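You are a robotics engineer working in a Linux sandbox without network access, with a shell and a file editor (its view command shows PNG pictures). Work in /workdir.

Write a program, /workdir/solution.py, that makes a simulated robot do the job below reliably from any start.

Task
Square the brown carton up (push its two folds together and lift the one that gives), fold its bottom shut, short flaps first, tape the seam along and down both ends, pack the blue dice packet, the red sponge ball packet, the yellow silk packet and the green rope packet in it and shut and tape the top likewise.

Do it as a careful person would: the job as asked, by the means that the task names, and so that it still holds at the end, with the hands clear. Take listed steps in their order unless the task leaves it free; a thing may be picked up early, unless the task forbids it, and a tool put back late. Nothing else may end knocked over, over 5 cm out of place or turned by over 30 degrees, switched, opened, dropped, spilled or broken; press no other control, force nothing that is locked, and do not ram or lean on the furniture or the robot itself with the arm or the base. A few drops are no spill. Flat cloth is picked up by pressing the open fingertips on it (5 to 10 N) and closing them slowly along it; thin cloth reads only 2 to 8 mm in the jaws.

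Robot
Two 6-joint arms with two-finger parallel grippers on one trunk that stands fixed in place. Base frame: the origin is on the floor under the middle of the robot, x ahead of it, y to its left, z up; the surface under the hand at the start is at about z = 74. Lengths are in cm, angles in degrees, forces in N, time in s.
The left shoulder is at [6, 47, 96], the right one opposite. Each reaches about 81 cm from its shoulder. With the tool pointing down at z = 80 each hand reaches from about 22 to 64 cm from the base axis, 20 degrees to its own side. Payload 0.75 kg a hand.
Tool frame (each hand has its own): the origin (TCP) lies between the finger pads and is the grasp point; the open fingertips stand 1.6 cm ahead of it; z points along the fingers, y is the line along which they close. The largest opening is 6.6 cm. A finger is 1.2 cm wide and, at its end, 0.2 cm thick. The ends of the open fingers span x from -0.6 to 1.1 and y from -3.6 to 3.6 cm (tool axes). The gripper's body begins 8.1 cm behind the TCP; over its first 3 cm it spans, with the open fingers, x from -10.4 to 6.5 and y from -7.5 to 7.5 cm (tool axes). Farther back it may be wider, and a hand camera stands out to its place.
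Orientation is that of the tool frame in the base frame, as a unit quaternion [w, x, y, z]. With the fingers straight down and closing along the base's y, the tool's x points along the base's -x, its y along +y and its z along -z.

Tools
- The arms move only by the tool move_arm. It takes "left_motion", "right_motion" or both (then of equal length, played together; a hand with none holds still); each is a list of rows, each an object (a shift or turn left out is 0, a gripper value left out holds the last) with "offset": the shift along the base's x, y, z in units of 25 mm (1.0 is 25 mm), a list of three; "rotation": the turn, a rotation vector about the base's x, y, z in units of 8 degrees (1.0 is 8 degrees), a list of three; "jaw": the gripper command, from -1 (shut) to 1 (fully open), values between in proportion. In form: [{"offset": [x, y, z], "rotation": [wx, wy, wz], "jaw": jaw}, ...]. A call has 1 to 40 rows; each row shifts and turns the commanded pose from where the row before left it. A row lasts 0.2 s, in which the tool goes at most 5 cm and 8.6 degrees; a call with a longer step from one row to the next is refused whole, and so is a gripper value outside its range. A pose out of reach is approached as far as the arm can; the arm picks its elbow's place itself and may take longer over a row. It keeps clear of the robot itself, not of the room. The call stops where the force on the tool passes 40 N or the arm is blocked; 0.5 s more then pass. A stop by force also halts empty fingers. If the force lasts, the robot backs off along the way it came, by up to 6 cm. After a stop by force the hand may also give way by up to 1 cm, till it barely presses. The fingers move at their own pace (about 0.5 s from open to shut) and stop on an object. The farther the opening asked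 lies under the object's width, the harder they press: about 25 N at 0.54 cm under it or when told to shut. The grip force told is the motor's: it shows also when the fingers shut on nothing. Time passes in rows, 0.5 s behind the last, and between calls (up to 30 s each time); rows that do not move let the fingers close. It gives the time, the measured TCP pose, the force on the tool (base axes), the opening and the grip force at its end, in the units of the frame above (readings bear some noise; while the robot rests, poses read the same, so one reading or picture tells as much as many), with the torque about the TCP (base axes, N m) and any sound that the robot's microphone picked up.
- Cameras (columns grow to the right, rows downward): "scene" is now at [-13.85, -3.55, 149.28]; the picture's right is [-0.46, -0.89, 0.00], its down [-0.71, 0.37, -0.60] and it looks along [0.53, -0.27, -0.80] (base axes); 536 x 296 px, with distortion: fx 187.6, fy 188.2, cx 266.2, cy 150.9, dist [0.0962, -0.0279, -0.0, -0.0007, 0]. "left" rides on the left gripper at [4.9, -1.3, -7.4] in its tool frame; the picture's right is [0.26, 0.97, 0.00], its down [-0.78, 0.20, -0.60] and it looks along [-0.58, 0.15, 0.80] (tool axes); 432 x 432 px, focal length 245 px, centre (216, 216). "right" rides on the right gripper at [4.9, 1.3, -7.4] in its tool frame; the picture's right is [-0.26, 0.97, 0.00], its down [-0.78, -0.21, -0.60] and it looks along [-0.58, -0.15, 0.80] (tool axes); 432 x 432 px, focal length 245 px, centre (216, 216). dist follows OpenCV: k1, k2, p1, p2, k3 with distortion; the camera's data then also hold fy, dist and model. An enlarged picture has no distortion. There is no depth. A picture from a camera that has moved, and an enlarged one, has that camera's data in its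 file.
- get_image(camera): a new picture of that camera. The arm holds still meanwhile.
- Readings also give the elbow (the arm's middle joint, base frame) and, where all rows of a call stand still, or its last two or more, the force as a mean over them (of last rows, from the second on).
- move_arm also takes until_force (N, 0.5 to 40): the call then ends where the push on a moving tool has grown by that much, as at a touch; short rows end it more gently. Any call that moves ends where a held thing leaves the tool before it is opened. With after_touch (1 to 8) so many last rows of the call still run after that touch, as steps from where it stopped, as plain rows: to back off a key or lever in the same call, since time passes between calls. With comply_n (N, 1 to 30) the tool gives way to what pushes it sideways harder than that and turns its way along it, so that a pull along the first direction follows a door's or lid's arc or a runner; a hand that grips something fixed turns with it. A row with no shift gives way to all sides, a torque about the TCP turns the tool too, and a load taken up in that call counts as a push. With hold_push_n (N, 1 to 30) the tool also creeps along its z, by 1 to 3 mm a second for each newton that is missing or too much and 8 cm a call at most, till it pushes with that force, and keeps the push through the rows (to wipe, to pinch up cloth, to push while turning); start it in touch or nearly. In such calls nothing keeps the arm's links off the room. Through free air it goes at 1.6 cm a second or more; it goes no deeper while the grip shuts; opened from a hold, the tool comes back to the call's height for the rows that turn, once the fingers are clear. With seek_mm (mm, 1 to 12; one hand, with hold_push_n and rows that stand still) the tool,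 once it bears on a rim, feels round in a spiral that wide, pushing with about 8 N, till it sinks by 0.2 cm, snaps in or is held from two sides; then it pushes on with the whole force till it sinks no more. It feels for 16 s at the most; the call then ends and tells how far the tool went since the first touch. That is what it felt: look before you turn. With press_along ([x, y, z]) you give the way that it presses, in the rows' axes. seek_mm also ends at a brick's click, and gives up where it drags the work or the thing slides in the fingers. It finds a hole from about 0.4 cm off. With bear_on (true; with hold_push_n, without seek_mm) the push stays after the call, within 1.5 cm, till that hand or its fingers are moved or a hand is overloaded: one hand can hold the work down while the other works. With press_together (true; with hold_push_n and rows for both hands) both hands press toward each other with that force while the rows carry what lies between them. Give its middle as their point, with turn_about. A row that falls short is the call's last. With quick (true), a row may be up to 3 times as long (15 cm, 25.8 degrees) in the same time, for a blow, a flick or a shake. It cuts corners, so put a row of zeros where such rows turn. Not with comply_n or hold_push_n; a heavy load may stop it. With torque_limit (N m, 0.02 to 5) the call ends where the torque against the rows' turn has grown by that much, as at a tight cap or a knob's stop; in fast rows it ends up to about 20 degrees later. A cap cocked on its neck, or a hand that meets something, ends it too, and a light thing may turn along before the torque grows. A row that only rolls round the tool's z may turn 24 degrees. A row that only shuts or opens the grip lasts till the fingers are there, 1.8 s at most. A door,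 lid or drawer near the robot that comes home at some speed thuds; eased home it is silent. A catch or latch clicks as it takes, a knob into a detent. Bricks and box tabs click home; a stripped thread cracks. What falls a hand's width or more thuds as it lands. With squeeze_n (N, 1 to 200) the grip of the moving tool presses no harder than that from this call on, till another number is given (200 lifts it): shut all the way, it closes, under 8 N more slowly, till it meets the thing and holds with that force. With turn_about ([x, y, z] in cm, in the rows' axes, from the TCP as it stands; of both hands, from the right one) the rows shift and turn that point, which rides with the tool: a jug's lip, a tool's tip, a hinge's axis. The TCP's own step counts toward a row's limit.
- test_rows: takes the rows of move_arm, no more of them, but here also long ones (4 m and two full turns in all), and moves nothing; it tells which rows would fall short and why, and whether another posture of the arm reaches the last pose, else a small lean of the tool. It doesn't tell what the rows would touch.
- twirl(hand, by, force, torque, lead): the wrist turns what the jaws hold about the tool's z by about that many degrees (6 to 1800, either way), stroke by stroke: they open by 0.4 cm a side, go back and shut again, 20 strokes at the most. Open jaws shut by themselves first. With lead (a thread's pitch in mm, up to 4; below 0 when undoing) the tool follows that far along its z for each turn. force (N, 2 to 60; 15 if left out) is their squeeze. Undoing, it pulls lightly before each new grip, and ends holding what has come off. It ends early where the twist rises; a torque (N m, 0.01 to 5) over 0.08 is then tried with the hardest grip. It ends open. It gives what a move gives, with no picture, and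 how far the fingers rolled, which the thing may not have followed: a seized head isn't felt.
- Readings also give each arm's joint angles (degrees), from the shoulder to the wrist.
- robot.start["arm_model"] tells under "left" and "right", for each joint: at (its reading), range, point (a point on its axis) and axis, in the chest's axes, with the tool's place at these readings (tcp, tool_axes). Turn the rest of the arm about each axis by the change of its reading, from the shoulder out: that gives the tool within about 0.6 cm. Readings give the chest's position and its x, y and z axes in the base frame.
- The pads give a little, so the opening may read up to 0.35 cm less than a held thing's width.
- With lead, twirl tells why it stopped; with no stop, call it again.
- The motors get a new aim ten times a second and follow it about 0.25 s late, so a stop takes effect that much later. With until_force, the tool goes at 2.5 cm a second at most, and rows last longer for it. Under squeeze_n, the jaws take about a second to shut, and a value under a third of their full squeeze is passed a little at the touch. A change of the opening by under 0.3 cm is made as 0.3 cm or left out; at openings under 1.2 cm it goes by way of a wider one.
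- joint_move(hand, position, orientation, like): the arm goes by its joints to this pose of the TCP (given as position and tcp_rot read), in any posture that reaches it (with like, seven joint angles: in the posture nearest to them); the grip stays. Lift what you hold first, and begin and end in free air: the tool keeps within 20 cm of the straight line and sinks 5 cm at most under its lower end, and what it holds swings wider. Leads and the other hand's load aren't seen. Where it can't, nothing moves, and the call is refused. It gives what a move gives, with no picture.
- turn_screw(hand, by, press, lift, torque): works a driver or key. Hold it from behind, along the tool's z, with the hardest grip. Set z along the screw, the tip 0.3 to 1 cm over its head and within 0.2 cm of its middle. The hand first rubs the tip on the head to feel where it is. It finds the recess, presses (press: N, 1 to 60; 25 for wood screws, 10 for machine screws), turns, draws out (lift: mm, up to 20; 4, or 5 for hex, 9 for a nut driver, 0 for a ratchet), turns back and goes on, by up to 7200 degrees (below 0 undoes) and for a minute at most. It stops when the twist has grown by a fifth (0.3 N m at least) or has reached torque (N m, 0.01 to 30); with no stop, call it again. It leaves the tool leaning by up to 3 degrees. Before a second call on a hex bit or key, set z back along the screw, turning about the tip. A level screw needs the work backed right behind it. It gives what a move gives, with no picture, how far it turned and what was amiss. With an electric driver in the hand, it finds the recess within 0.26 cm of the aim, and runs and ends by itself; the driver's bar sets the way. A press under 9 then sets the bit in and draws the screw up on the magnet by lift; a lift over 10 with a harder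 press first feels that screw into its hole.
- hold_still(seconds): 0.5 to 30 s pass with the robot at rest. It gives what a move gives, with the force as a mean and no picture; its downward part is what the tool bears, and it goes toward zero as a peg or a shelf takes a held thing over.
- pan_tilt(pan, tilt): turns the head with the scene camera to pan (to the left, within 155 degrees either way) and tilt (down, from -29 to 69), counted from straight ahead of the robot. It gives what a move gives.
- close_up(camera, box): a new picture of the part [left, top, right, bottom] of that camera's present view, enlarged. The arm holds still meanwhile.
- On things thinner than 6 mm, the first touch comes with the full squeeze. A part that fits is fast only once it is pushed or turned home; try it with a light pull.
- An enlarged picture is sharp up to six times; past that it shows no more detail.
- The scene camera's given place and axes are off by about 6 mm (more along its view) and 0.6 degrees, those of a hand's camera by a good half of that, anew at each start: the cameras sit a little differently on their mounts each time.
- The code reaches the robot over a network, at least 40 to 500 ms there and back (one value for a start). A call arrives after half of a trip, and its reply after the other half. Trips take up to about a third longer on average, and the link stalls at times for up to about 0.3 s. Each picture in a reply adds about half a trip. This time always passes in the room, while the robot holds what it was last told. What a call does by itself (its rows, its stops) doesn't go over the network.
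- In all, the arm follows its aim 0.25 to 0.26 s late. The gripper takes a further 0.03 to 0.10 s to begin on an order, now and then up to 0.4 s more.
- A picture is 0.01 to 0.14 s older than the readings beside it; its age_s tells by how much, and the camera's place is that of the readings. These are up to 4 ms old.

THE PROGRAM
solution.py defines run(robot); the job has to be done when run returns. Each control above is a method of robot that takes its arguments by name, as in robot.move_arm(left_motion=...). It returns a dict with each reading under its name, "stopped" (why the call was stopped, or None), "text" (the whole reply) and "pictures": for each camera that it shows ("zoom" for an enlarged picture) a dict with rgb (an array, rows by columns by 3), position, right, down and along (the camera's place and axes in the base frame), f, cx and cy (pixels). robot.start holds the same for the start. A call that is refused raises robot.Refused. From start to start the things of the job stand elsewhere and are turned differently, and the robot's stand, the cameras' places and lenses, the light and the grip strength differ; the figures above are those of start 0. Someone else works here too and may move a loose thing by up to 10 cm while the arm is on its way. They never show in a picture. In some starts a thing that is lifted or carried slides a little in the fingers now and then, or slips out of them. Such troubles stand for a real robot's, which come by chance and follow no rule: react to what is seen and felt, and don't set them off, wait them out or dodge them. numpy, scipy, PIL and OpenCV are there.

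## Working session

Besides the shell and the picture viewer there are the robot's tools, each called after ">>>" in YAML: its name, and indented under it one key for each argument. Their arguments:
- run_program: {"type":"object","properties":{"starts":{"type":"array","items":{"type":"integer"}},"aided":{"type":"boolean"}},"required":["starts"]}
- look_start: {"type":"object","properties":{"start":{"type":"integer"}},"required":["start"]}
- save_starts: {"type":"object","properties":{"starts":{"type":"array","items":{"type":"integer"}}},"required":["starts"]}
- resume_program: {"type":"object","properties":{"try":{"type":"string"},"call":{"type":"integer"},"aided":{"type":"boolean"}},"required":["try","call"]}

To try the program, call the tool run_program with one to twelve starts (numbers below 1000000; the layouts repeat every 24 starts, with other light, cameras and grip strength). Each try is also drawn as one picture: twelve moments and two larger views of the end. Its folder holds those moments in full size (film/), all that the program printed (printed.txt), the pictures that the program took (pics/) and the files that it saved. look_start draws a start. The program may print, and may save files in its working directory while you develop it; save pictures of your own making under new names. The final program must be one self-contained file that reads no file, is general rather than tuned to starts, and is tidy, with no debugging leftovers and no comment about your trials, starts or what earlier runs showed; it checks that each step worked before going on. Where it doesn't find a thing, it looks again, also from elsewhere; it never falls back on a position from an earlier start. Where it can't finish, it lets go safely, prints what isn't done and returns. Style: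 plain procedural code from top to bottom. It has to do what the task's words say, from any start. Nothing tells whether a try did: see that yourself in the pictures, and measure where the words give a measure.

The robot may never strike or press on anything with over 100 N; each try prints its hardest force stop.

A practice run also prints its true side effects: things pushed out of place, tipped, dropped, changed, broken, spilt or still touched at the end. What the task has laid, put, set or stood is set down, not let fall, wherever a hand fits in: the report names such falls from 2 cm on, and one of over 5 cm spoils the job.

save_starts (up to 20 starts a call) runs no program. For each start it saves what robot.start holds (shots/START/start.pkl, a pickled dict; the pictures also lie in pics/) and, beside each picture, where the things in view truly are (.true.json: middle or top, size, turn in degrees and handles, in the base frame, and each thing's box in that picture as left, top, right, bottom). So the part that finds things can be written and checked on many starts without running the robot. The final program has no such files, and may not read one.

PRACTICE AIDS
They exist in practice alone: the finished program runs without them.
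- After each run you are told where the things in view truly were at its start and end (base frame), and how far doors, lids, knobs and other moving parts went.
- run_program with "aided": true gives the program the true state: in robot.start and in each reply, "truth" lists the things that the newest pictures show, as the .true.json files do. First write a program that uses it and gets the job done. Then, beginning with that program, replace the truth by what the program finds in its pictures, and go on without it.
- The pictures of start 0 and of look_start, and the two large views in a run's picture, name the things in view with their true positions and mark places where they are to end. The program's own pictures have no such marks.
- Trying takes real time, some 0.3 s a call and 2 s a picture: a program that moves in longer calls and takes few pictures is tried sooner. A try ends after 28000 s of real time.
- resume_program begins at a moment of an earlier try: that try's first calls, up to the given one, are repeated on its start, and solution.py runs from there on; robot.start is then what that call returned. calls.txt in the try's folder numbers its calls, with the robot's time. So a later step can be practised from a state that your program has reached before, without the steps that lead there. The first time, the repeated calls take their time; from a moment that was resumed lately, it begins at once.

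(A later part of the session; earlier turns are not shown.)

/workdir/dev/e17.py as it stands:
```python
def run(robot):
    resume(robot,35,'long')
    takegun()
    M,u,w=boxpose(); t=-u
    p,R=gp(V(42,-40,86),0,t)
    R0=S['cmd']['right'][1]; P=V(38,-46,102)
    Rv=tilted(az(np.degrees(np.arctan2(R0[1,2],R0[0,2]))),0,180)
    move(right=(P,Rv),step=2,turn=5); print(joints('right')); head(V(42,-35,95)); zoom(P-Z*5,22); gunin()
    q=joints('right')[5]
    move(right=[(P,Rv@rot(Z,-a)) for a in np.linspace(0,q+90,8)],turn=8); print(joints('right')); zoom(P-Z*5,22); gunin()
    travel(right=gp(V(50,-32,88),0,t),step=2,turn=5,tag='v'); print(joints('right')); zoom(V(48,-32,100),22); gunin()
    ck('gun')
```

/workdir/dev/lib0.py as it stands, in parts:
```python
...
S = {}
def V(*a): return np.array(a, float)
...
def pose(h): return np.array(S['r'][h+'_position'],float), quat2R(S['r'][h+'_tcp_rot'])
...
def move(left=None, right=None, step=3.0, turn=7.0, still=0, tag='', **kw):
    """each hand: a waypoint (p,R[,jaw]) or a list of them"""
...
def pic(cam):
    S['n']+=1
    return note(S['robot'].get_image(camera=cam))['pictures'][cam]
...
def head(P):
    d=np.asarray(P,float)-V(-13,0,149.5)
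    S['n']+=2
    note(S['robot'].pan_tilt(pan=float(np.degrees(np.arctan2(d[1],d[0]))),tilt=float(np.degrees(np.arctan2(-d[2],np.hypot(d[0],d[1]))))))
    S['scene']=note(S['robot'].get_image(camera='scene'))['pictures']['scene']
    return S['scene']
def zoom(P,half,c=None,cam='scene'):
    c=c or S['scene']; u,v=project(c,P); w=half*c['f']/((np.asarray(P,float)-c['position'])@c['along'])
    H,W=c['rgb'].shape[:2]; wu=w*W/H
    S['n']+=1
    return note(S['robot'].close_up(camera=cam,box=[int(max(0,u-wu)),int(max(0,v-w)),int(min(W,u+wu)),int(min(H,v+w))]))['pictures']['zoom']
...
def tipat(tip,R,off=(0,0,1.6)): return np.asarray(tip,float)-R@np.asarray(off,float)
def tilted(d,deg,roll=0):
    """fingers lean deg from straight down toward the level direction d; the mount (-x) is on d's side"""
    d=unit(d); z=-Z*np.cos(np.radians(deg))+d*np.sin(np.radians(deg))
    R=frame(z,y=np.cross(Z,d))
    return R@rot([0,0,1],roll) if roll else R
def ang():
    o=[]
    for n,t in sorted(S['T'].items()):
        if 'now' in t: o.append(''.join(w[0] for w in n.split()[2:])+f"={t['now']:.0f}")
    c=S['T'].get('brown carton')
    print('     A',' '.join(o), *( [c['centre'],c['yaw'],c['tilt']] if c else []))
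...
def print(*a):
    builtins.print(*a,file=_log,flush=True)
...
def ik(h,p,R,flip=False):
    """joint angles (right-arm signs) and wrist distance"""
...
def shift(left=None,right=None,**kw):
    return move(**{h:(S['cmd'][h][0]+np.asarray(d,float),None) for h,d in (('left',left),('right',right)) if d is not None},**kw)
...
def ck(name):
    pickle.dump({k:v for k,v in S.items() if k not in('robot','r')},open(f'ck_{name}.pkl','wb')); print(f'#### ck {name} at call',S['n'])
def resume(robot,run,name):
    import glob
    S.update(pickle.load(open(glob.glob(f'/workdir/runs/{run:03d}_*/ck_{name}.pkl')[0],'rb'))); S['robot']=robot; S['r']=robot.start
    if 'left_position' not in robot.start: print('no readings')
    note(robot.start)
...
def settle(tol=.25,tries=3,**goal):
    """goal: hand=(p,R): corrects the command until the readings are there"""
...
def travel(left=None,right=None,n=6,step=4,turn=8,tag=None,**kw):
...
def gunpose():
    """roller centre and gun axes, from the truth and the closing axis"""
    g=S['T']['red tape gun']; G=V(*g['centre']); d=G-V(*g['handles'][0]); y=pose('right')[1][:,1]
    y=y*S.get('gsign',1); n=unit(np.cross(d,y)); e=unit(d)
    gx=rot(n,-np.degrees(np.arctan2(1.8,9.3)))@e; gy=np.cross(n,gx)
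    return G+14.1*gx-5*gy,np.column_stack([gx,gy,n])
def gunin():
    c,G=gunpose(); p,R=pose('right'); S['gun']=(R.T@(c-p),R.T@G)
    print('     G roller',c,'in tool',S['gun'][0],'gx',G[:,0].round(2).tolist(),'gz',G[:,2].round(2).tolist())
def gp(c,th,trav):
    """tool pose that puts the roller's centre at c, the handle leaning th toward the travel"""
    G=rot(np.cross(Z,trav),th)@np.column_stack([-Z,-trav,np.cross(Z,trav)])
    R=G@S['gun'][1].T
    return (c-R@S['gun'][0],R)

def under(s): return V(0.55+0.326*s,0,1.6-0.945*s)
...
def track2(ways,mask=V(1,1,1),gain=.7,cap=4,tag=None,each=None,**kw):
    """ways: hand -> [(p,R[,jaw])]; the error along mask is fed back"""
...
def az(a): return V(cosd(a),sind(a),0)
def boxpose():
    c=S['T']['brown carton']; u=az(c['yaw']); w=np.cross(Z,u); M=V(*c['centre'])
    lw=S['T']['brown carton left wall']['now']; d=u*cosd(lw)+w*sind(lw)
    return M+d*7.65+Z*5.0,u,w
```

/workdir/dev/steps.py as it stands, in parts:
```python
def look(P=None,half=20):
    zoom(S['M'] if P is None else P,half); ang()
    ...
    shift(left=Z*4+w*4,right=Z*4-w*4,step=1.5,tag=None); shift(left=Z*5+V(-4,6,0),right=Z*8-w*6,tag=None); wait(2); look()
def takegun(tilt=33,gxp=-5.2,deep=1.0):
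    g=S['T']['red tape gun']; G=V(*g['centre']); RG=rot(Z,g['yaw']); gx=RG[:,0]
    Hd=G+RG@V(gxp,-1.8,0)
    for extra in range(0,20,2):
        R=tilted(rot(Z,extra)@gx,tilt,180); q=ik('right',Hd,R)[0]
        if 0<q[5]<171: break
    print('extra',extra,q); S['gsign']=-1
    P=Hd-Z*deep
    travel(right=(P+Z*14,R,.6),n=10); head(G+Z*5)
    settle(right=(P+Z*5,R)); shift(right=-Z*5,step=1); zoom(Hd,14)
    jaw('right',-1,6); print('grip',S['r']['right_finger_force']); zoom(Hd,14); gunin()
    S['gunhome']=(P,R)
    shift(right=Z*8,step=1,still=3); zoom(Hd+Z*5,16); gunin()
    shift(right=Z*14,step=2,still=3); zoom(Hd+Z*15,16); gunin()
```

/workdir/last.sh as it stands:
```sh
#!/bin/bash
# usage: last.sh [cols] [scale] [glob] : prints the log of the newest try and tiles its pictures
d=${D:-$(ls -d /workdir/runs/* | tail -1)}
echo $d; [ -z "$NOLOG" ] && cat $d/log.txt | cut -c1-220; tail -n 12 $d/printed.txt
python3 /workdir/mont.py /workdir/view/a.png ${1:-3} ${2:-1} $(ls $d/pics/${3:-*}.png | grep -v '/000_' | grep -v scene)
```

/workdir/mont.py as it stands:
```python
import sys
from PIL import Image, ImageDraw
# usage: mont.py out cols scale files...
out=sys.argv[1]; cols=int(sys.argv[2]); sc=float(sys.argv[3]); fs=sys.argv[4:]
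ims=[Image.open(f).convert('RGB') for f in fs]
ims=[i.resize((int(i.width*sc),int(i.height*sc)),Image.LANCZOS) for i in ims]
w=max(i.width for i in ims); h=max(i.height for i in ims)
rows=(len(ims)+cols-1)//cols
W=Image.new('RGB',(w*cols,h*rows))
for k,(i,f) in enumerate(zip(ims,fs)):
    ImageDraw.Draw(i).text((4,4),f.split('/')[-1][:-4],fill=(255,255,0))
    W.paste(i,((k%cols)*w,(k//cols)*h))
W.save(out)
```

View /workdir/view/a.png

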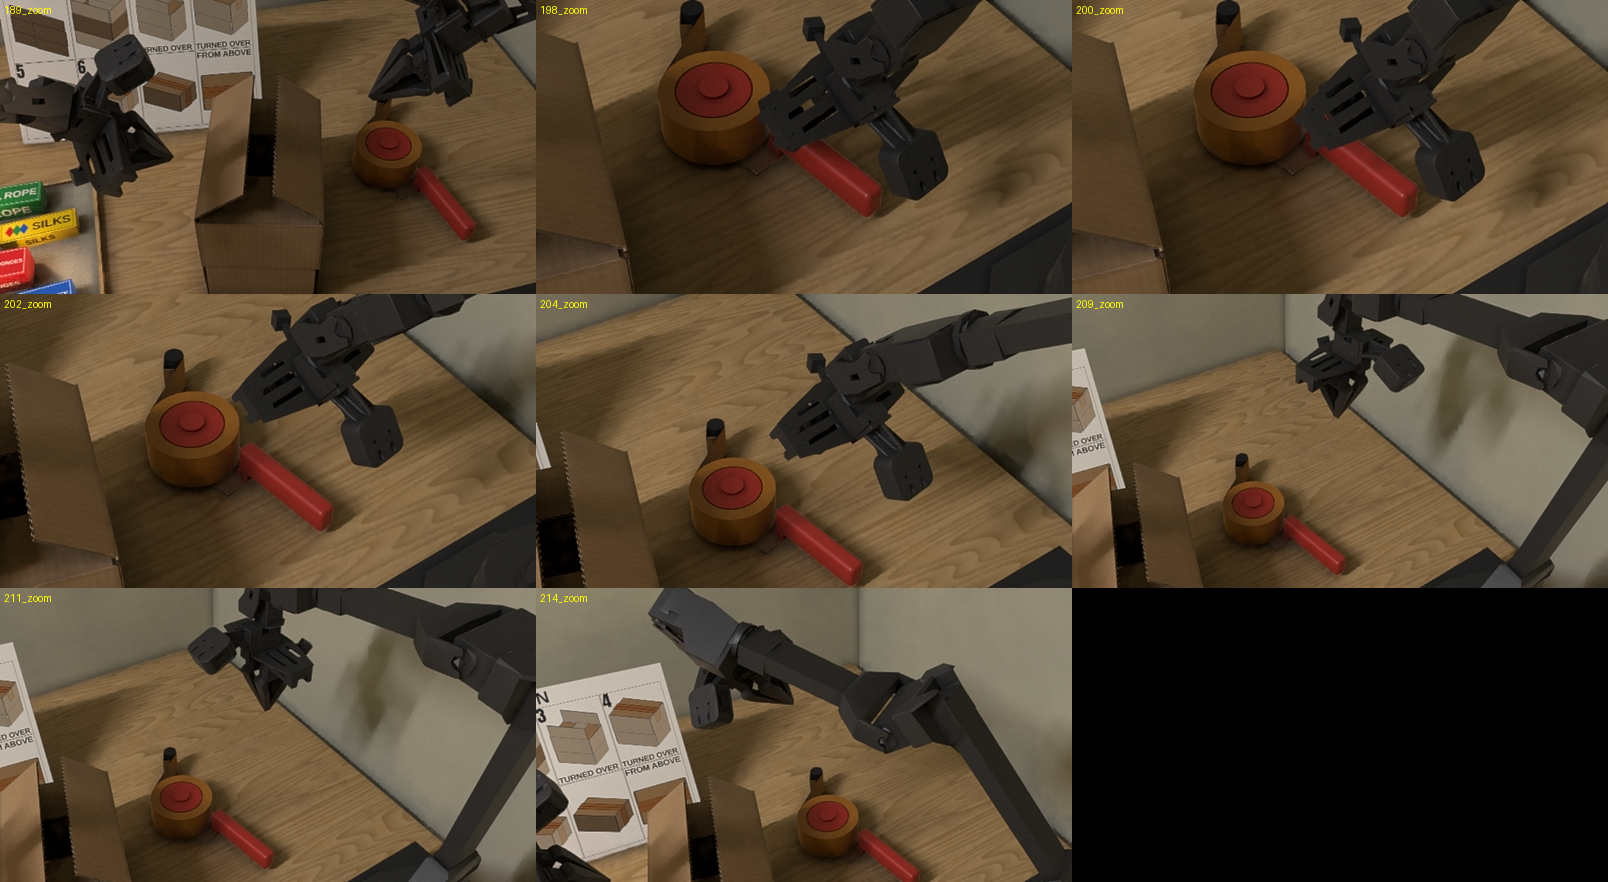

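```bash
cd /workdir; sed -i 's/def takegun(tilt=33,gxp=-5.2,deep=1.0)/def takegun(tilt=5,gxp=-5.2,deep=0.7)/; s/if 0<q\[5\]<171: break/if 90<q[5]<171: break/' dev/steps.py; cat dev/lib0.py dev/steps.py dev/e17.py > solution.py
```

```text
(no output)
```

>>> resume_program:
  try: "035_start21"
  call: 157
  aided: true

```text
start 21: the program ran to its end; ended at 218 s after 22 calls; force stops 0; side effects: post gun is still touched; picture: runs/037_start21/film.png
truly, at the start (base frame, cm): brown carton middle [37.4, -4.2, 74.2], turned -88.0 degrees; blue dice packet middle [34.2, 18.6, 76.0], turned -86.0 degrees; brown carton inside top [33.0, -4.3, 81.8], turned -88.0 degrees; red sponge ball packet middle [40.6, 24.2, 76.5], turned -91.0 degrees; yellow silk packet middle [47.3, 19.4, 75.8], turned -87.0 degrees; green rope packet middle [53.5, 23.5, 76.3], turned -92.0 degrees; brown carton left bottom flap middle [28.8, -1.0, 74.8], turned to 0.0 degrees (shut 90.0, open 0.0); brown carton front bottom flap middle [28.5, -4.5, 74.2], turned to 0.0 degrees (shut 90.0, open 0.0); stock tray middle [43.7, 21.3, 74.6], turned -89.0 degrees; brown carton left wall middle [37.3, -0.7, 74.8], turned to 2.0 degrees (shut 90.0, open 0.0); brown carton back bottom flap middle [29.1, -19.5, 75.1], turned to 0.0 degrees (shut 90.0, open 0.0); brown carton back wall middle [38.0, -19.2, 75.1], turned to 178.0 degrees (shut 90.0, open 0.0); brown carton left top flap middle [45.8, -0.4, 74.8], turned to 0.0 degrees (shut 90.0, open 0.0); brown carton front top flap middle [46.3, -3.9, 74.2], turned to 0.0 degrees (shut 90.0, open 0.0); brown carton back top flap middle [46.8, -18.8, 75.1], turned to 0.0 degrees (shut 90.0, open 0.0); red tape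 gun middle [44.3, -37.6, 76.9], turned 12.0 degrees
truly, at the end (base frame, cm): brown carton middle [37.9, -21.0, 86.6], turned -16.0 degrees; blue dice packet middle [34.2, 18.6, 76.0], turned -86.0 degrees; brown carton inside top [40.0, -13.6, 91.1], turned -16.0 degrees; red sponge ball packet middle [40.6, 24.2, 76.5], turned -91.0 degrees; yellow silk packet middle [47.3, 19.4, 75.8], turned -87.0 degrees; green rope packet middle [53.5, 23.5, 76.3], turned -92.0 degrees; red tape gun middle [54.5, -33.4, 101.5], turned 158.0 degrees; brown carton back bottom flap middle [41.2, -9.1, 94.1], turned to 52.2 degrees (shut 90.0, open 0.0); brown carton left bottom flap middle [32.9, -11.6, 91.2], turned to 91.8 degrees (shut 90.0, open 0.0); brown carton back wall middle [42.0, -6.2, 86.6], turned to 89.8 degrees (shut 90.0, open 0.0); brown carton left wall middle [29.2, -10.6, 86.6], turned to 90.2 degrees (shut 90.0, open 0.0); brown carton front bottom flap middle [38.8, -18.1, 94.1], turned to 51.8 degrees (shut 90.0, open 0.0); brown carton right bottom flap middle [47.1, -15.6, 91.5], turned to 87.3 degrees (shut 90.0, open 0.0); brown carton back top flap middle [42.0, -6.3, 77.8], turned to 1.9 degrees (shut 90.0, open 0.0); brown carton left top flap middle [29.2, -10.6, 78.2], turned to -0.0 degrees (shut 90.0, open 0.0); brown carton right wall middle [50.8, -16.6, 86.6], turned to 90.2 degrees (shut 90.0, open 0.0)
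truly, parts that move: brown carton left bottom flap turns from 90 (shut) to 0 (open) degrees: 0 at the start, 0 to 91.8 on the way, 91.8 at the end; brown carton front bottom flap turns from 90 (shut) to 0 (open) degrees: 0 at the start, 0 to 51.8 on the way, 51.8 at the end; brown carton left wall turns from 90 (shut) to 0 (open) degrees: 2 at the start, 2 to 90.2 on the way, 90.2 at the end; brown carton back bottom flap turns from 90 (shut) to 0 (open) degrees: 0 at the start, 0 to 52.2 on the way, 52.2 at the end; brown carton back wall turns from 90 (shut) to 0 (open) degrees: 178 at the start, 89.8 to 178 on the way, 89.8 at the end; brown carton left top flap turns from 90 (shut) to 0 (open) degrees: 0 at the start, 0 to 0 on the way, -0 at the end; brown carton front top flap turns from 90 (shut) to 0 (open) degrees: 0 at the start, 0 to 1.3 on the way, 1.3 at the end; brown carton back top flap turns from 90 (shut) to 0 (open) degrees: 0 at the start, 0 to 1.9 on the way, 1.9 at the end
```

```bash
cd /workdir; ./last.sh 3 1
```

```text
/workdir/runs/037_start21
extra 8 [  9.9  21.3 125.    1.6  28.7 169.5]
[164]  t=197.0 | r p[ 40.2 -40.9  76.3] e[0.1 0.4 0.5] a1.7 F[2.  0.2 3.9] g5.25
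[166] jaw right -1 t=199.2 | r p[ 40.3 -40.9  76.2] e[0.1 0.4 0.5] a1.5 F[-1.3 -0.5  4.3] g2.26
grip 33.4
     G roller [ 59.9 -40.2  76.9] in tool [18.8  5.6  1.1] gx [0.98, 0.2, 0.0] gz [-0.0, 0.0, 1.0]
[168]  t=202.1 | r p[ 39.4 -41.   83. ] e[-0.7  0.2 -0.7] a3.7 F[  0.7   0.8 -13.2] g2.17
     G roller [ 58.1 -38.6  76.9] in tool [18.1  3.8  7.1] gx [0.89, 0.28, -0.35] gz [0.33, 0.12, 0.94]
[170]  t=204.8 | r p[ 39.8 -41.   96.6] e[-0.3  0.2 -1.2] a3.7 F[  2.2   1.4 -11.4] g2.17
     G roller [ 55.1 -39.5  83.5] in tool [14.2  3.6 13.8] gx [0.68, 0.21, -0.7] gz [0.66, 0.23, 0.72]
[172]  t=206.2 | r p[ 37.8 -45.7 101.1] e[-0.2  0.3 -0.9] a3.7 F[  2.    1.  -10.7] g2.17
[  2.3  -4.5 104.7   0.1  83.4 167.6]
     G roller [ 51.6 -45.5  86.3] in tool [14.3  3.6 14. ] gx [0.61, 0.15, -0.78] gz [0.75, 0.19, 0.63]
[176]  t=215.3 | r p[ 37.9 -45.6 101.7] e[-0.1  0.4 -0.3] a1.8 F[-2.4  0.4 -7.2] g2.17
[  1.8  -6.  105.3   1.1  82.1 -90.3]
     G roller [ 34.7 -59.4  87.2] in tool [14.   3.3 14.3] gx [-0.0, -0.65, -0.76] gz [0.04, -0.76, 0.65]
[178] v t=218.4 | r p[ 53.2 -31.8 107.2] e[-0.1  0.1 -0.7] a1.7 F[-12.6  -1.5  -7.1] g2.17
[  3.2  16.1  75.6  39.7  77.2 -75.4]
     G roller [ 49.2 -31.9  87.6] in tool [13.8  3.4 14.2] gx [-0.04, 0.01, -1.0] gz [-0.28, -0.96, -0.0]
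#### ck gun at call 179
```

View /workdir/view/a.png

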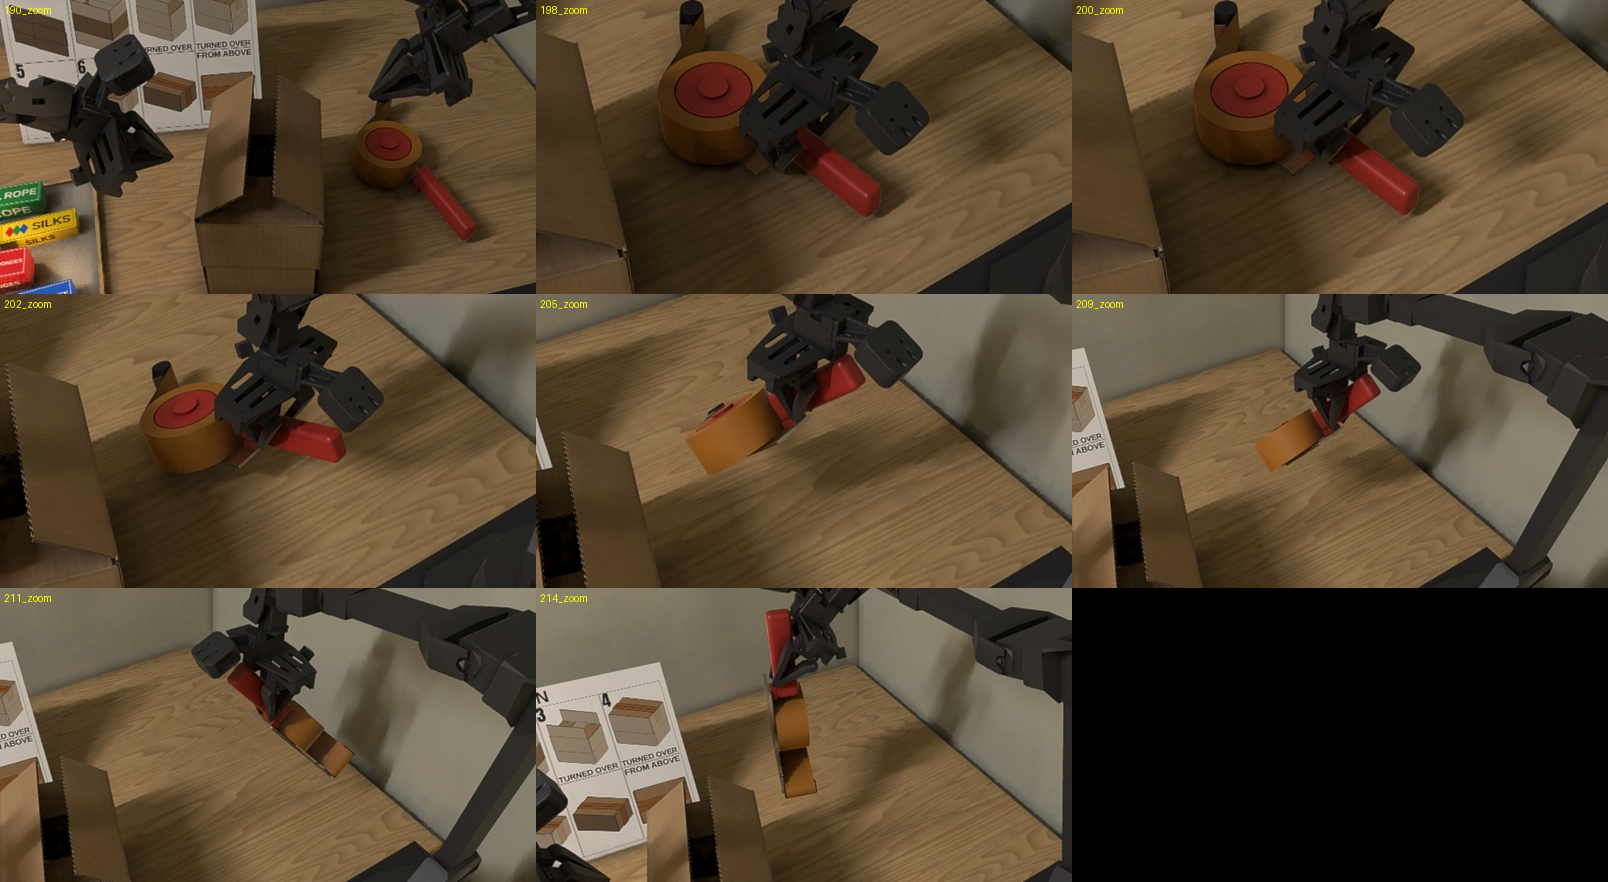

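```bash
cd /workdir; cat >> dev/steps.py <<'E'
def holdflaps(M,u,s=-3,push=1.6,a=-78,tilt=52):
    w=np.cross(Z,u); R=tilted(az(a),tilt)
    def at(y,z): return (tipat(M+u*s-w*y+Z*(.2+z),R,under(0)),R,-1)
    print('ikL',ik('left',*at(1.3,0)[:2]))
    travel(left=at(2.7,9)); settle(left=at(2.7,6)[:2])
    track2({'left':[at(*p) for p in ((2.7,5),(2.6,4),(2.3,3),(1.9,2),(1.6,1),(1.4,.3),(1.4,0))]},cap=5,gain=.6,tag='h',step=.6)
    shift(left=-Z*push,step=.4,still=2)
    S['at']=None
E
cat > dev/e18.py <<'E'
def run(robot):
    resume(robot,37,'gun')
    M,u,w=boxpose(); t=-u; S['M']=M; head(M+Z*3)
    holdflaps(M,u); look(M+Z*3); ck('held')
    def lk(P,h=13): zoom(P,h); ang(); gunin(); c=gunpose()[0]-M; print('     rel u,w,z',V(c@u,c@w,c[2]))
    F=M+u*11
    move(right=gp(F+u*4+Z*3-w*6,-5,t),step=2,tag=None); settle(right=gp(F+u*3.5-Z*5,-5,t)); lk(F)
    settle(right=gp(F+u*2.2-Z*5,-5,t)); lk(F)
    for k in range(3):
        shift(right=t*1,step=.3,still=3); lk(F)
    for k in range(3):
        shift(right=Z*1.7,step=.3,still=1); lk(F)
    ck('up')
E
cat dev/lib0.py dev/steps.py dev/e18.py > solution.py
```

```text
(no output)
```

>>> resume_program:
  try: "037_start21"
  call: 179
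  aided: true

```text
start 21: the program ran to its end; ended at 253 s after 35 calls; force stops 0; side effects: post carton back bottom is still touched; post carton front bottom is still touched; post gun is still touched; picture: runs/038_start21/film.png
truly, at the start (base frame, cm): brown carton middle [37.4, -4.2, 74.2], turned -88.0 degrees; blue dice packet middle [34.2, 18.6, 76.0], turned -86.0 degrees; brown carton inside top [33.0, -4.3, 81.8], turned -88.0 degrees; red sponge ball packet middle [40.6, 24.2, 76.5], turned -91.0 degrees; yellow silk packet middle [47.3, 19.4, 75.8], turned -87.0 degrees; green rope packet middle [53.5, 23.5, 76.3], turned -92.0 degrees; brown carton left bottom flap middle [28.8, -1.0, 74.8], turned to 0.0 degrees (shut 90.0, open 0.0); brown carton front bottom flap middle [28.5, -4.5, 74.2], turned to 0.0 degrees (shut 90.0, open 0.0); stock tray middle [43.7, 21.3, 74.6], turned -89.0 degrees; brown carton left wall middle [37.3, -0.7, 74.8], turned to 2.0 degrees (shut 90.0, open 0.0); brown carton back bottom flap middle [29.1, -19.5, 75.1], turned to 0.0 degrees (shut 90.0, open 0.0); brown carton back wall middle [38.0, -19.2, 75.1], turned to 178.0 degrees (shut 90.0, open 0.0); brown carton left top flap middle [45.8, -0.4, 74.8], turned to 0.0 degrees (shut 90.0, open 0.0); brown carton front top flap middle [46.3, -3.9, 74.2], turned to 0.0 degrees (shut 90.0, open 0.0); brown carton back top flap middle [46.8, -18.8, 75.1], turned to 0.0 degrees (shut 90.0, open 0.0); red tape gun middle [44.3, -37.6, 76.9], turned 12.0 degrees
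truly, at the end (base frame, cm): brown carton middle [38.4, -18.1, 86.6], turned -16.0 degrees; blue dice packet middle [34.2, 18.6, 76.0], turned -86.0 degrees; brown carton inside top [40.6, -10.8, 91.1], turned -16.0 degrees; red sponge ball packet middle [40.6, 24.2, 76.5], turned -91.0 degrees; yellow silk packet middle [47.3, 19.4, 75.8], turned -87.0 degrees; green rope packet middle [53.5, 23.5, 76.3], turned -92.0 degrees; brown carton front bottom flap middle [39.5, -14.5, 91.7], turned to 90.3 degrees (shut 90.0, open 0.0); brown carton left bottom flap middle [33.6, -8.8, 91.2], turned to 91.8 degrees (shut 90.0, open 0.0); red tape gun middle [55.9, -18.2, 107.3], turned 141.0 degrees; brown carton back bottom flap middle [41.9, -6.9, 92.9], turned to 71.7 degrees (shut 90.0, open 0.0); brown carton left wall middle [30.0, -7.6, 86.6], turned to 89.2 degrees (shut 90.0, open 0.0); brown carton right bottom flap middle [47.8, -12.8, 91.3], turned to 90.0 degrees (shut 90.0, open 0.0); brown carton back wall middle [42.9, -3.5, 86.6], turned to 90.8 degrees (shut 90.0, open 0.0); brown carton left top flap middle [29.9, -7.7, 78.1], turned to -0.0 degrees (shut 90.0, open 0.0); brown carton back top flap middle [42.8, -3.9, 77.8], turned to 6.8 degrees (shut 90.0, open 0.0); stock tray middle [43.7, 21.3, 74.6], turned -89.0 degrees
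truly, parts that move: brown carton left bottom flap turns from 90 (shut) to 0 (open) degrees: 0 at the start, 0 to 91.8 on the way, 91.8 at the end; brown carton front bottom flap turns from 90 (shut) to 0 (open) degrees: 0 at the start, 0 to 90.3 on the way, 90.3 at the end; brown carton left wall turns from 90 (shut) to 0 (open) degrees: 2 at the start, 2 to 90.2 on the way, 89.2 at the end; brown carton back bottom flap turns from 90 (shut) to 0 (open) degrees: 0 at the start, 0 to 71.7 on the way, 71.7 at the end; brown carton back wall turns from 90 (shut) to 0 (open) degrees: 178 at the start, 89.8 to 178 on the way, 90.8 at the end; brown carton left top flap turns from 90 (shut) to 0 (open) degrees: 0 at the start, 0 to 0 on the way, -0 at the end; brown carton front top flap turns from 90 (shut) to 0 (open) degrees: 0 at the start, -0.6 to 0 on the way, -0.6 at the end; brown carton back top flap turns from 90 (shut) to 0 (open) degrees: 0 at the start, 0 to 7.6 on the way, 6.8 at the end
```

```bash
cd /workdir; ./last.sh 3 1
```

```text
/workdir/runs/038_start21
ikL (array([-58.6,  40.3,  68.1, -36.8,  25.8,  46.2]), np.float64(53.27886039874895))
[185] h 0 l err[ 0.2 -0.7 -0.6] b[0. 0. 0.] F[-9.6 16.1 -1.4]  
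[186] h 1 l err[ 0.3 -0.6 -0.4] b[-0.1  0.4  0.4] F[  6.8 -10.7   3.6]  
[187] h 2 l err[-0.1 -0.3 -0.8] b[-0.3  0.7  0.6] F[ 10.9 -18.7   0.8]  
[188] h 3 l err[-0.5 -0.3  0.1] b[-0.3  0.9  1.1] F[  9.2 -17.4   2.8]  
[189] h 4 l err[-0.5 -0.4  0.8] b[0.  1.1 1. ] F[  8.3 -15.7   5.4]  
[190] h 5 l err[-0.5 -0.4  1.2] b[0.3 1.4 0.5] F[  4.8 -13.1   7.8]  
[191] h 6 l err[-0.4 -0.3  1.3] b[ 0.6  1.6 -0.2] F[ 3.7 -9.9 10.3]  
[192]  t=233.1 | l p[ 37.  -13.2  93.9] e[-0.1 -1.6  2.5] a3.3 F[ 2.8 -6.  15.2] g0.0
     A bbf=72 btf=7 bw=91 fbf=90 ftf=-1 lbf=92 ltf=-0 lw=89 rbf=90 rtf=0 rw=89 [38.4, -18.2, 86.6] -16.0 90
#### ck held at call 193
     A bbf=72 btf=7 bw=91 fbf=90 ftf=-1 lbf=92 ltf=-0 lw=89 rbf=90 rtf=0 rw=89 [38.4, -18.2, 86.6] -16.0 90
     G roller [ 54.  -16.8  86.3] in tool [13.3  3.5 15. ] gx [-0.08, 0.05, -1.0] gz [-0.28, -0.96, -0.03]
     rel u,w,z [14.3  0.8 -5.3]
     A bbf=72 btf=7 bw=91 fbf=90 ftf=-1 lbf=92 ltf=-0 lw=89 rbf=90 rtf=0 rw=89 [38.4, -18.2, 86.6] -16.0 90
     G roller [ 52.5 -17.5  86.6] in tool [13.4  3.7 14.7] gx [-0.1, 0.01, -0.99] gz [-0.28, -0.96, 0.02]
     rel u,w,z [13.1 -0.2 -5. ]
[203]  t=242.2 | r p[ 56.8 -17.6 106.6] e[ 0.8  0.2 -2.6] a2.8 F[25.8  9.4  2.1] g2.17
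     A bbf=72 btf=7 bw=91 fbf=90 ftf=-1 lbf=92 ltf=-0 lw=89 rbf=90 rtf=0 rw=89 [38.4, -18.2, 86.6] -16.0 90
     G roller [ 51.8 -17.1  87. ] in tool [13.3  3.6 14.8] gx [-0.09, 0.02, -1.0] gz [-0.28, -0.96, 0.0]
     rel u,w,z [12.3 -0.1 -4.6]
[205]  t=244.2 | r p[ 56.3 -17.8 106.6] e[ 1.2 -0.4 -2.6] a1.9 F[26.3  7.   1.3] g2.17
     A bbf=72 btf=7 bw=91 fbf=90 ftf=-1 lbf=92 ltf=-0 lw=89 rbf=90 rtf=0 rw=89 [38.4, -18.2, 86.6] -16.0 90
     G roller [ 51.7 -17.6  86.9] in tool [13.3  3.5 14.8] gx [-0.07, 0.01, -1.0] gz [-0.28, -0.96, 0.01]
     rel u,w,z [12.3 -0.6 -4.7]
[207]  t=246.3 | r p[ 55.6 -18.  106.8] e[ 1.5 -0.8 -2.3] a1.5 F[26.   6.5  1.7] g2.17
     A bbf=72 btf=7 bw=91 fbf=90 ftf=-1 lbf=92 ltf=-0 lw=89 rbf=90 rtf=0 rw=89 [38.4, -18.2, 86.6] -16.0 90
     G roller [ 51.5 -17.9  87. ] in tool [13.4  3.3 14.9] gx [-0.04, -0.0, -1.0] gz [-0.28, -0.96, 0.01]
     rel u,w,z [12.2 -1.  -4.6]
[209]  t=248.3 | r p[ 55.4 -17.9 109. ] e[ 1.3 -0.8 -1.9] a1.2 F[ -3.4  -3.5 -10.5] g2.17
     A bbf=72 btf=7 bw=91 fbf=90 ftf=-1 lbf=92 ltf=-0 lw=89 rbf=90 rtf=0 rw=89 [38.4, -18.2, 86.6] -16.0 90
     G roller [ 51.5 -17.7  89. ] in tool [13.3  3.3 15. ] gx [-0.03, 0.01, -1.0] gz [-0.27, -0.96, -0.0]
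     rel u,w,z [12.2 -0.7 -2.6]
[211]  t=250.4 | r p[ 55.1 -17.9 111.7] e[ 1.  -0.7 -0.9] a1.0 F[-16.7  -7.6 -12.8] g2.17
     A bbf=72 btf=7 bw=91 fbf=90 ftf=-1 lbf=92 ltf=-0 lw=89 rbf=90 rtf=0 rw=89 [38.4, -18.2, 86.6] -16.0 90
     G roller [ 51.5 -17.6  91.8] in tool [13.4  3.3 14.9] gx [-0.01, 0.01, -1.0] gz [-0.27, -0.96, -0.01]
     rel u,w,z [12.2 -0.6  0.2]
[213]  t=252.4 | r p[ 54.6 -17.  113.3] e[ 0.6  0.1 -1. ] a1.2 F[-19.3  -7.6 -14.4] g2.17
     A bbf=72 btf=7 bw=91 fbf=90 ftf=-1 lbf=92 ltf=-0 lw=89 rbf=90 rtf=0 rw=89 [38.4, -18.1, 86.6] -16.0 90
     G roller [ 50.6 -16.5  93.4] in tool [13.3  3.1 15. ] gx [-0.04, 0.02, -1.0] gz [-0.28, -0.96, -0.01]
     rel u,w,z [11.   0.2  1.8]
#### ck up at call 214
```

View /workdir/view/a.png

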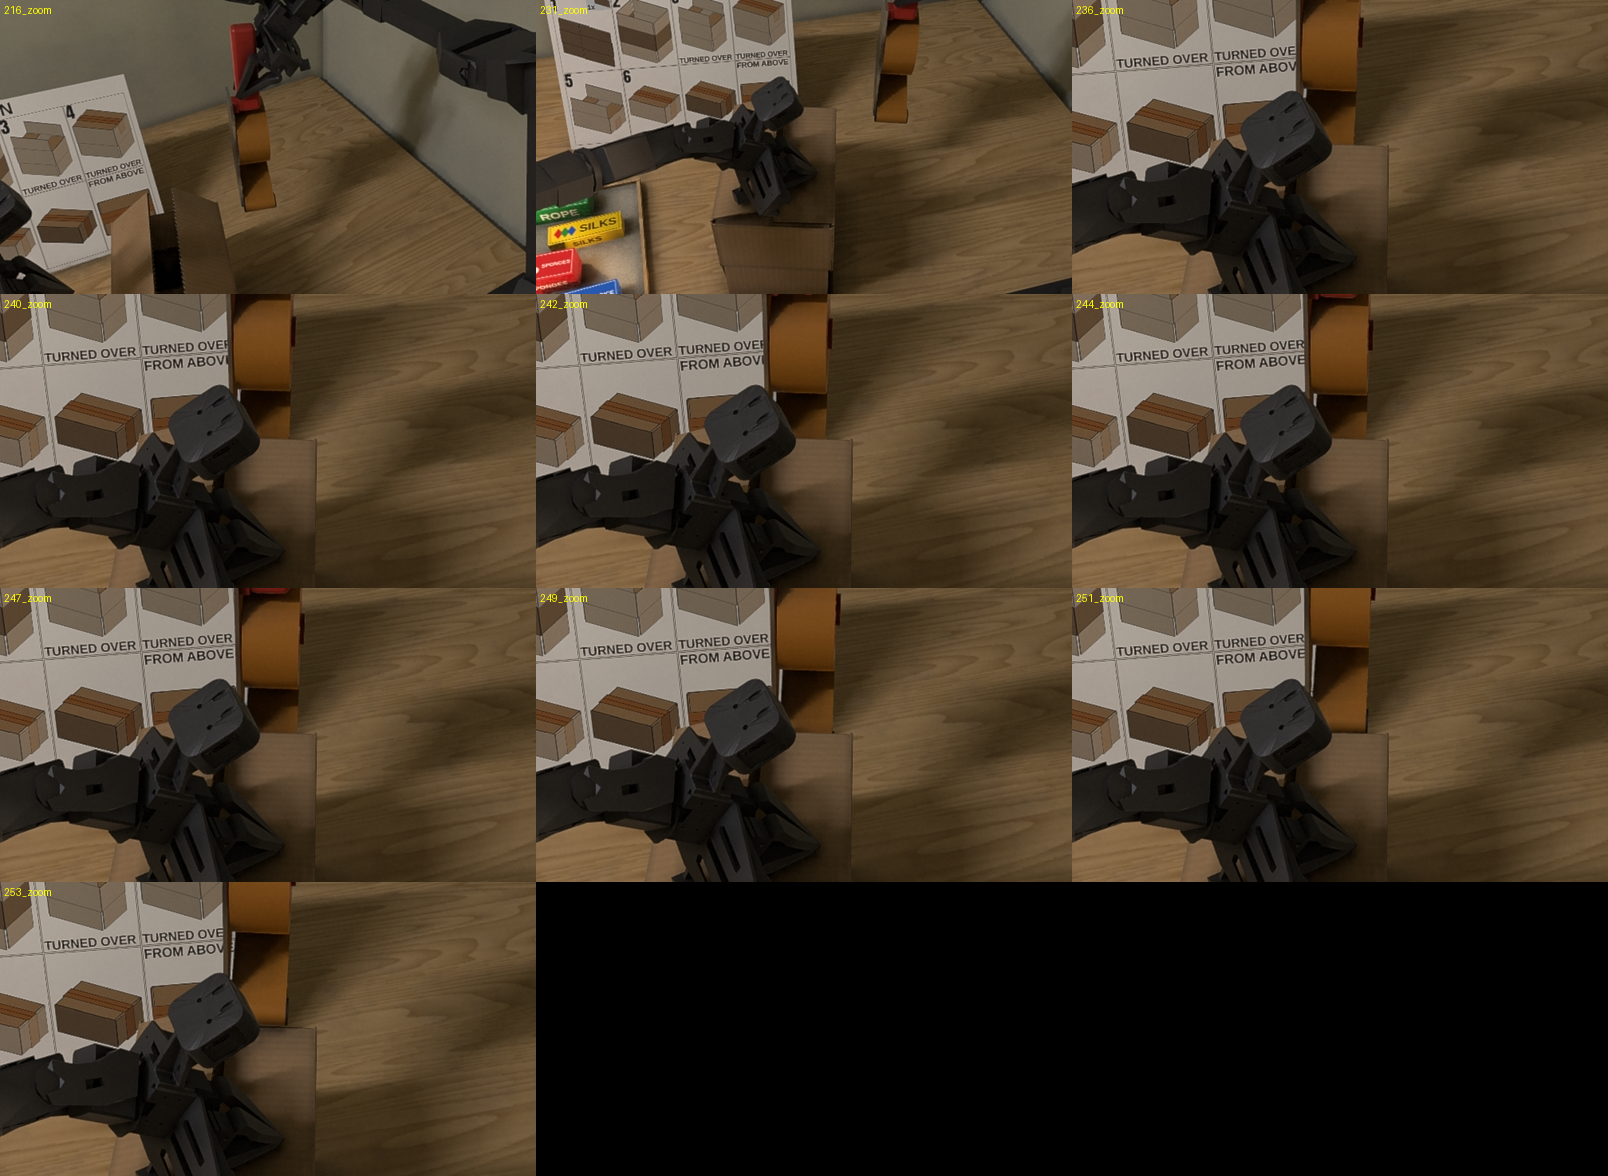

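```bash
cd /workdir; cat > dev/e19.py <<'E'
def run(robot):
    resume(robot,38,'held')
    M,u,w=boxpose(); t=-u
    shift(left=Z*1.5+w*1,step=.4,tag=None); shift(left=w*3,step=.4); shift(left=-Z*1.5,step=.4); look(M+Z*3)
    M,u,w=boxpose(); t=-u; S['M']=M; ck('held')
    def lk(P,h=13): zoom(P,h); ang(); c=gunpose()[0]-M; print('     rel u,w,z',V(c@u,c@w,c[2]),'tool',pose('right')[1].T@(gunpose()[0]-pose('right')[0]))
    F=M+u*11
    move(right=gp(F+u*4+Z*3-w*6,-5,t),step=2,tag=None); settle(right=gp(F+u*3.5-Z*5,-5,t)); zoom(F,13); gunin()
    settle(right=gp(F+u*2.0-Z*5,-5,t))
    shift(right=t*2.5,step=.3,still=3); lk(F)
    shift(right=Z*5,step=.4); lk(F)
    shift(right=t*1.5,step=.3); lk(F)
    shift(right=t*1.5-Z*.5,step=.3); lk(F)
    shift(right=t*2,step=.3); lk(F)
    shift(right=t*2,step=.3); lk(F)
    ck('top')
    shift(left=w*3+Z*2,step=.5); shift(left=w*8+Z*6,step=1); lk(F)
    shift(right=t*3,step=.3); lk(F)
    R=tilted(az(-90),35); travel(left=(F+u*6+w*12+Z*2,R,1)); pic('left')
E
cat dev/lib0.py dev/steps.py dev/e19.py > solution.py
```

```text
(no output)
```

>>> resume_program:
  try: "038_start21"
  call: 193
  aided: true

```text
start 21: the program ran to its end; ended at 269 s after 31 calls; force stops 1, the hardest at 40 N; side effects: post gun is still touched; picture: runs/039_start21/film.png
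truly, at the start (base frame, cm): brown carton middle [37.4, -4.2, 74.2], turned -88.0 degrees; blue dice packet middle [34.2, 18.6, 76.0], turned -86.0 degrees; brown carton inside top [33.0, -4.3, 81.8], turned -88.0 degrees; red sponge ball packet middle [40.6, 24.2, 76.5], turned -91.0 degrees; yellow silk packet middle [47.3, 19.4, 75.8], turned -87.0 degrees; green rope packet middle [53.5, 23.5, 76.3], turned -92.0 degrees; brown carton left bottom flap middle [28.8, -1.0, 74.8], turned to 0.0 degrees (shut 90.0, open 0.0); brown carton front bottom flap middle [28.5, -4.5, 74.2], turned to 0.0 degrees (shut 90.0, open 0.0); stock tray middle [43.7, 21.3, 74.6], turned -89.0 degrees; brown carton left wall middle [37.3, -0.7, 74.8], turned to 2.0 degrees (shut 90.0, open 0.0); brown carton back bottom flap middle [29.1, -19.5, 75.1], turned to 0.0 degrees (shut 90.0, open 0.0); brown carton back wall middle [38.0, -19.2, 75.1], turned to 178.0 degrees (shut 90.0, open 0.0); brown carton left top flap middle [45.8, -0.4, 74.8], turned to 0.0 degrees (shut 90.0, open 0.0); brown carton front top flap middle [46.3, -3.9, 74.2], turned to 0.0 degrees (shut 90.0, open 0.0); brown carton back top flap middle [46.8, -18.8, 75.1], turned to 0.0 degrees (shut 90.0, open 0.0); red tape gun middle [44.3, -37.6, 76.9], turned 12.0 degrees
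truly, at the end (base frame, cm): brown carton middle [29.3, -6.5, 86.6], turned -24.0 degrees; blue dice packet middle [34.2, 18.6, 76.0], turned -86.0 degrees; red sponge ball packet middle [40.6, 24.2, 76.5], turned -91.0 degrees; yellow silk packet middle [47.3, 19.4, 75.8], turned -87.0 degrees; green rope packet middle [53.5, 23.5, 76.3], turned -92.0 degrees; red tape gun middle [48.0, -10.4, 104.3], turned 163.0 degrees; brown carton right bottom flap middle [39.5, -2.5, 91.4], turned to 89.0 degrees (shut 90.0, open 0.0); brown carton right wall middle [42.9, -4.2, 86.6], turned to 87.4 degrees (shut 90.0, open 0.0); brown carton back bottom flap middle [34.9, 4.5, 94.0], turned to 51.9 degrees (shut 90.0, open 0.0); brown carton right top flap middle [42.9, -4.3, 78.1], turned to 0.0 degrees (shut 90.0, open 0.0); brown carton back wall middle [36.2, 7.2, 86.6], turned to 92.6 degrees (shut 90.0, open 0.0); brown carton front bottom flap middle [30.5, -3.7, 94.0], turned to 52.9 degrees (shut 90.0, open 0.0); carton leaflet middle [75.0, 1.0, 87.3], turned -97.0 degrees; brown carton back top flap middle [36.0, 6.7, 77.8], turned to 7.6 degrees (shut 90.0, open 0.0); brown carton left bottom flap middle [25.9, 3.2, 91.2], turned to 91.7 degrees (shut 90.0, open 0.0); brown carton front top flap middle [29.3, -6.6, 77.8], turned to -0.1 degrees (shut 90.0, open 0.0)
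truly, parts that move: brown carton left bottom flap turns from 90 (shut) to 0 (open) degrees: 0 at the start, 0 to 91.8 on the way, 91.7 at the end; brown carton front bottom flap turns from 90 (shut) to 0 (open) degrees: 0 at the start, 0 to 90.3 on the way, 52.9 at the end; brown carton left wall turns from 90 (shut) to 0 (open) degrees: 2 at the start, 2 to 90.2 on the way, 87.4 at the end; brown carton back bottom flap turns from 90 (shut) to 0 (open) degrees: 0 at the start, 0 to 72.2 on the way, 51.9 at the end; brown carton back wall turns from 90 (shut) to 0 (open) degrees: 178 at the start, 89.8 to 178 on the way, 92.6 at the end; brown carton left top flap turns from 90 (shut) to 0 (open) degrees: 0 at the start, 0 to 0 on the way, -0 at the end; brown carton front top flap turns from 90 (shut) to 0 (open) degrees: 0 at the start, -2.3 to 0.5 on the way, -0.1 at the end; brown carton back top flap turns from 90 (shut) to 0 (open) degrees: 0 at the start, 0 to 9.6 on the way, 7.6 at the end
```

```bash
cd /workdir; ./last.sh 3 1
```

```text
/workdir/runs/039_start21
[195]  t=236.9 | l p[37.7 -9.7 93.9] e[-0.5 -1.9  1. ] a2.9 F[  5.1 -12.    6.9] g0.0
[196]  t=238.3 | l p[37.8 -9.7 93.9] e[-0.4 -1.9  2.5] a3.2 F[ 1.6 -5.2 14.1] g0.0
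     A bbf=72 btf=7 bw=91 fbf=90 ftf=-1 lbf=92 ltf=-0 lw=89 rbf=90 rtf=0 rw=89 [38.9, -15.6, 86.6] -18.0 91
#### ck held at call 197
     G roller [ 55.4 -12.4  86.2] in tool [13.2  3.4 14.9] gx [-0.08, 0.05, -1.0] gz [-0.31, -0.95, -0.02]
[206]  t=249.3 | r p[ 57.3 -13.3 106.1] e[ 1.3 -1.1 -1.8] a1.5 F[30.3 12.   3. ] g2.17
     A bbf=70 btf=7 bw=93 fbf=84 ftf=0 lbf=92 ltf=-0 lw=87 rbf=89 rtf=0 rw=87 [38.2, -15.8, 86.6] -18.0 91
     rel u,w,z [12.1 -0.7 -5.2] tool [13.3  3.5 14.9]
[208]  t=252.3 | r p[ 56.6 -12.9 112. ] e[0. 0. 0.] a0.0 F[-8.2 -5.5 -6. ] g2.17
     >> right hand out of reach, approached as far as the arm can: row 12 (row 12: the arm is stretched; short by 0.4 cm and 0.0 degrees)
     A bbf=69 btf=7 bw=93 fbf=84 ftf=0 lbf=92 ltf=-0 lw=87 rbf=89 rtf=0 rw=87 [38.2, -15.8, 86.6] -18.0 91
     rel u,w,z [11.6  0.1  0.7] tool [13.1  3.4 14.9]
[210]  t=254.0 | r p[ 56.1 -12.9 110.2] e[ 0.9 -0.5 -1.8] a1.3 F[31.  12.3  5.9] g2.17
     A bbf=69 btf=7 bw=93 fbf=83 ftf=0 lbf=92 ltf=-0 lw=87 rbf=89 rtf=0 rw=87 [37.7, -15.3, 86.6] -17.0 90
     rel u,w,z [11.3 -0.7 -1.3] tool [13.4  3.2 14.9]
[212]  t=255.8 | r p[ 54.9 -12.7 110. ] e[ 1.1 -0.8 -1.5] a1.2 F[29.6 11.1  4.6] g2.17
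     A bbf=68 btf=7 bw=93 fbf=81 ftf=0 lbf=92 ltf=-0 lw=87 rbf=89 rtf=0 rw=87 [36.9, -14.7, 86.6] -17.0 90
     rel u,w,z [10.3 -0.8 -1.5] tool [13.3  3.2 15. ]
[214]  t=257.9 | r p[ 52.9 -12.  110.1] e[ 1.1 -0.6 -1.4] a1.4 F[26.7  9.9  4.1] g2.17
     A bbf=67 btf=7 bw=93 fbf=77 ftf=0 lbf=92 ltf=-0 lw=87 rbf=89 rtf=0 rw=87 [35.2, -13.5, 86.6] -16.0 90
     rel u,w,z [ 8.4 -0.7 -1.4] tool [13.3  3.  15. ]
[216]  t=259.9 | r p[ 50.9 -11.2 110.2] e[ 1.  -0.5 -1.3] a1.8 F[23.7 10.9  2.7] g2.17
     A bbf=68 btf=9 bw=93 fbf=74 ftf=-0 lbf=92 ltf=-0 lw=87 rbf=89 rtf=0 rw=87 [33.4, -12.7, 86.6] -16.0 90
     rel u,w,z [ 6.2 -0.7 -1.4] tool [13.3  3.1 15.1]
#### ck top at call 217
[218]  t=262.2 | l p[38.5 -7.3 95.5] e[-0.7 -2.4  2. ] a3.5 F[  9.2 -13.1  -2.6] g0.0
[219]  t=264.8 | l p[ 41.6   0.2 101.3] e[-0.  -2.4  1.9] a3.1 F[  9.9 -10.   -3.4] g0.0
     A bbf=52 btf=8 bw=93 fbf=53 ftf=-0 lbf=92 ltf=-0 lw=87 rbf=89 rtf=0 rw=87 [32.7, -7.9, 86.6] -20.0 90
     rel u,w,z [ 4.5 -0.1 -1.2] tool [13.3  3.1 15.1]
[221]  t=267.4 | r p[ 47.   -9.2 110.3] e[-0.1  0.6 -1.2] a1.9 F[19.6 11.7  1.9] g2.17
     A bbf=52 btf=8 bw=93 fbf=53 ftf=-0 lbf=92 ltf=-0 lw=87 rbf=89 rtf=0 rw=87 [29.3, -6.5, 86.6] -24.0 90
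     rel u,w,z [ 1.   0.1 -1. ] tool [13.3  3.3 15. ]
```

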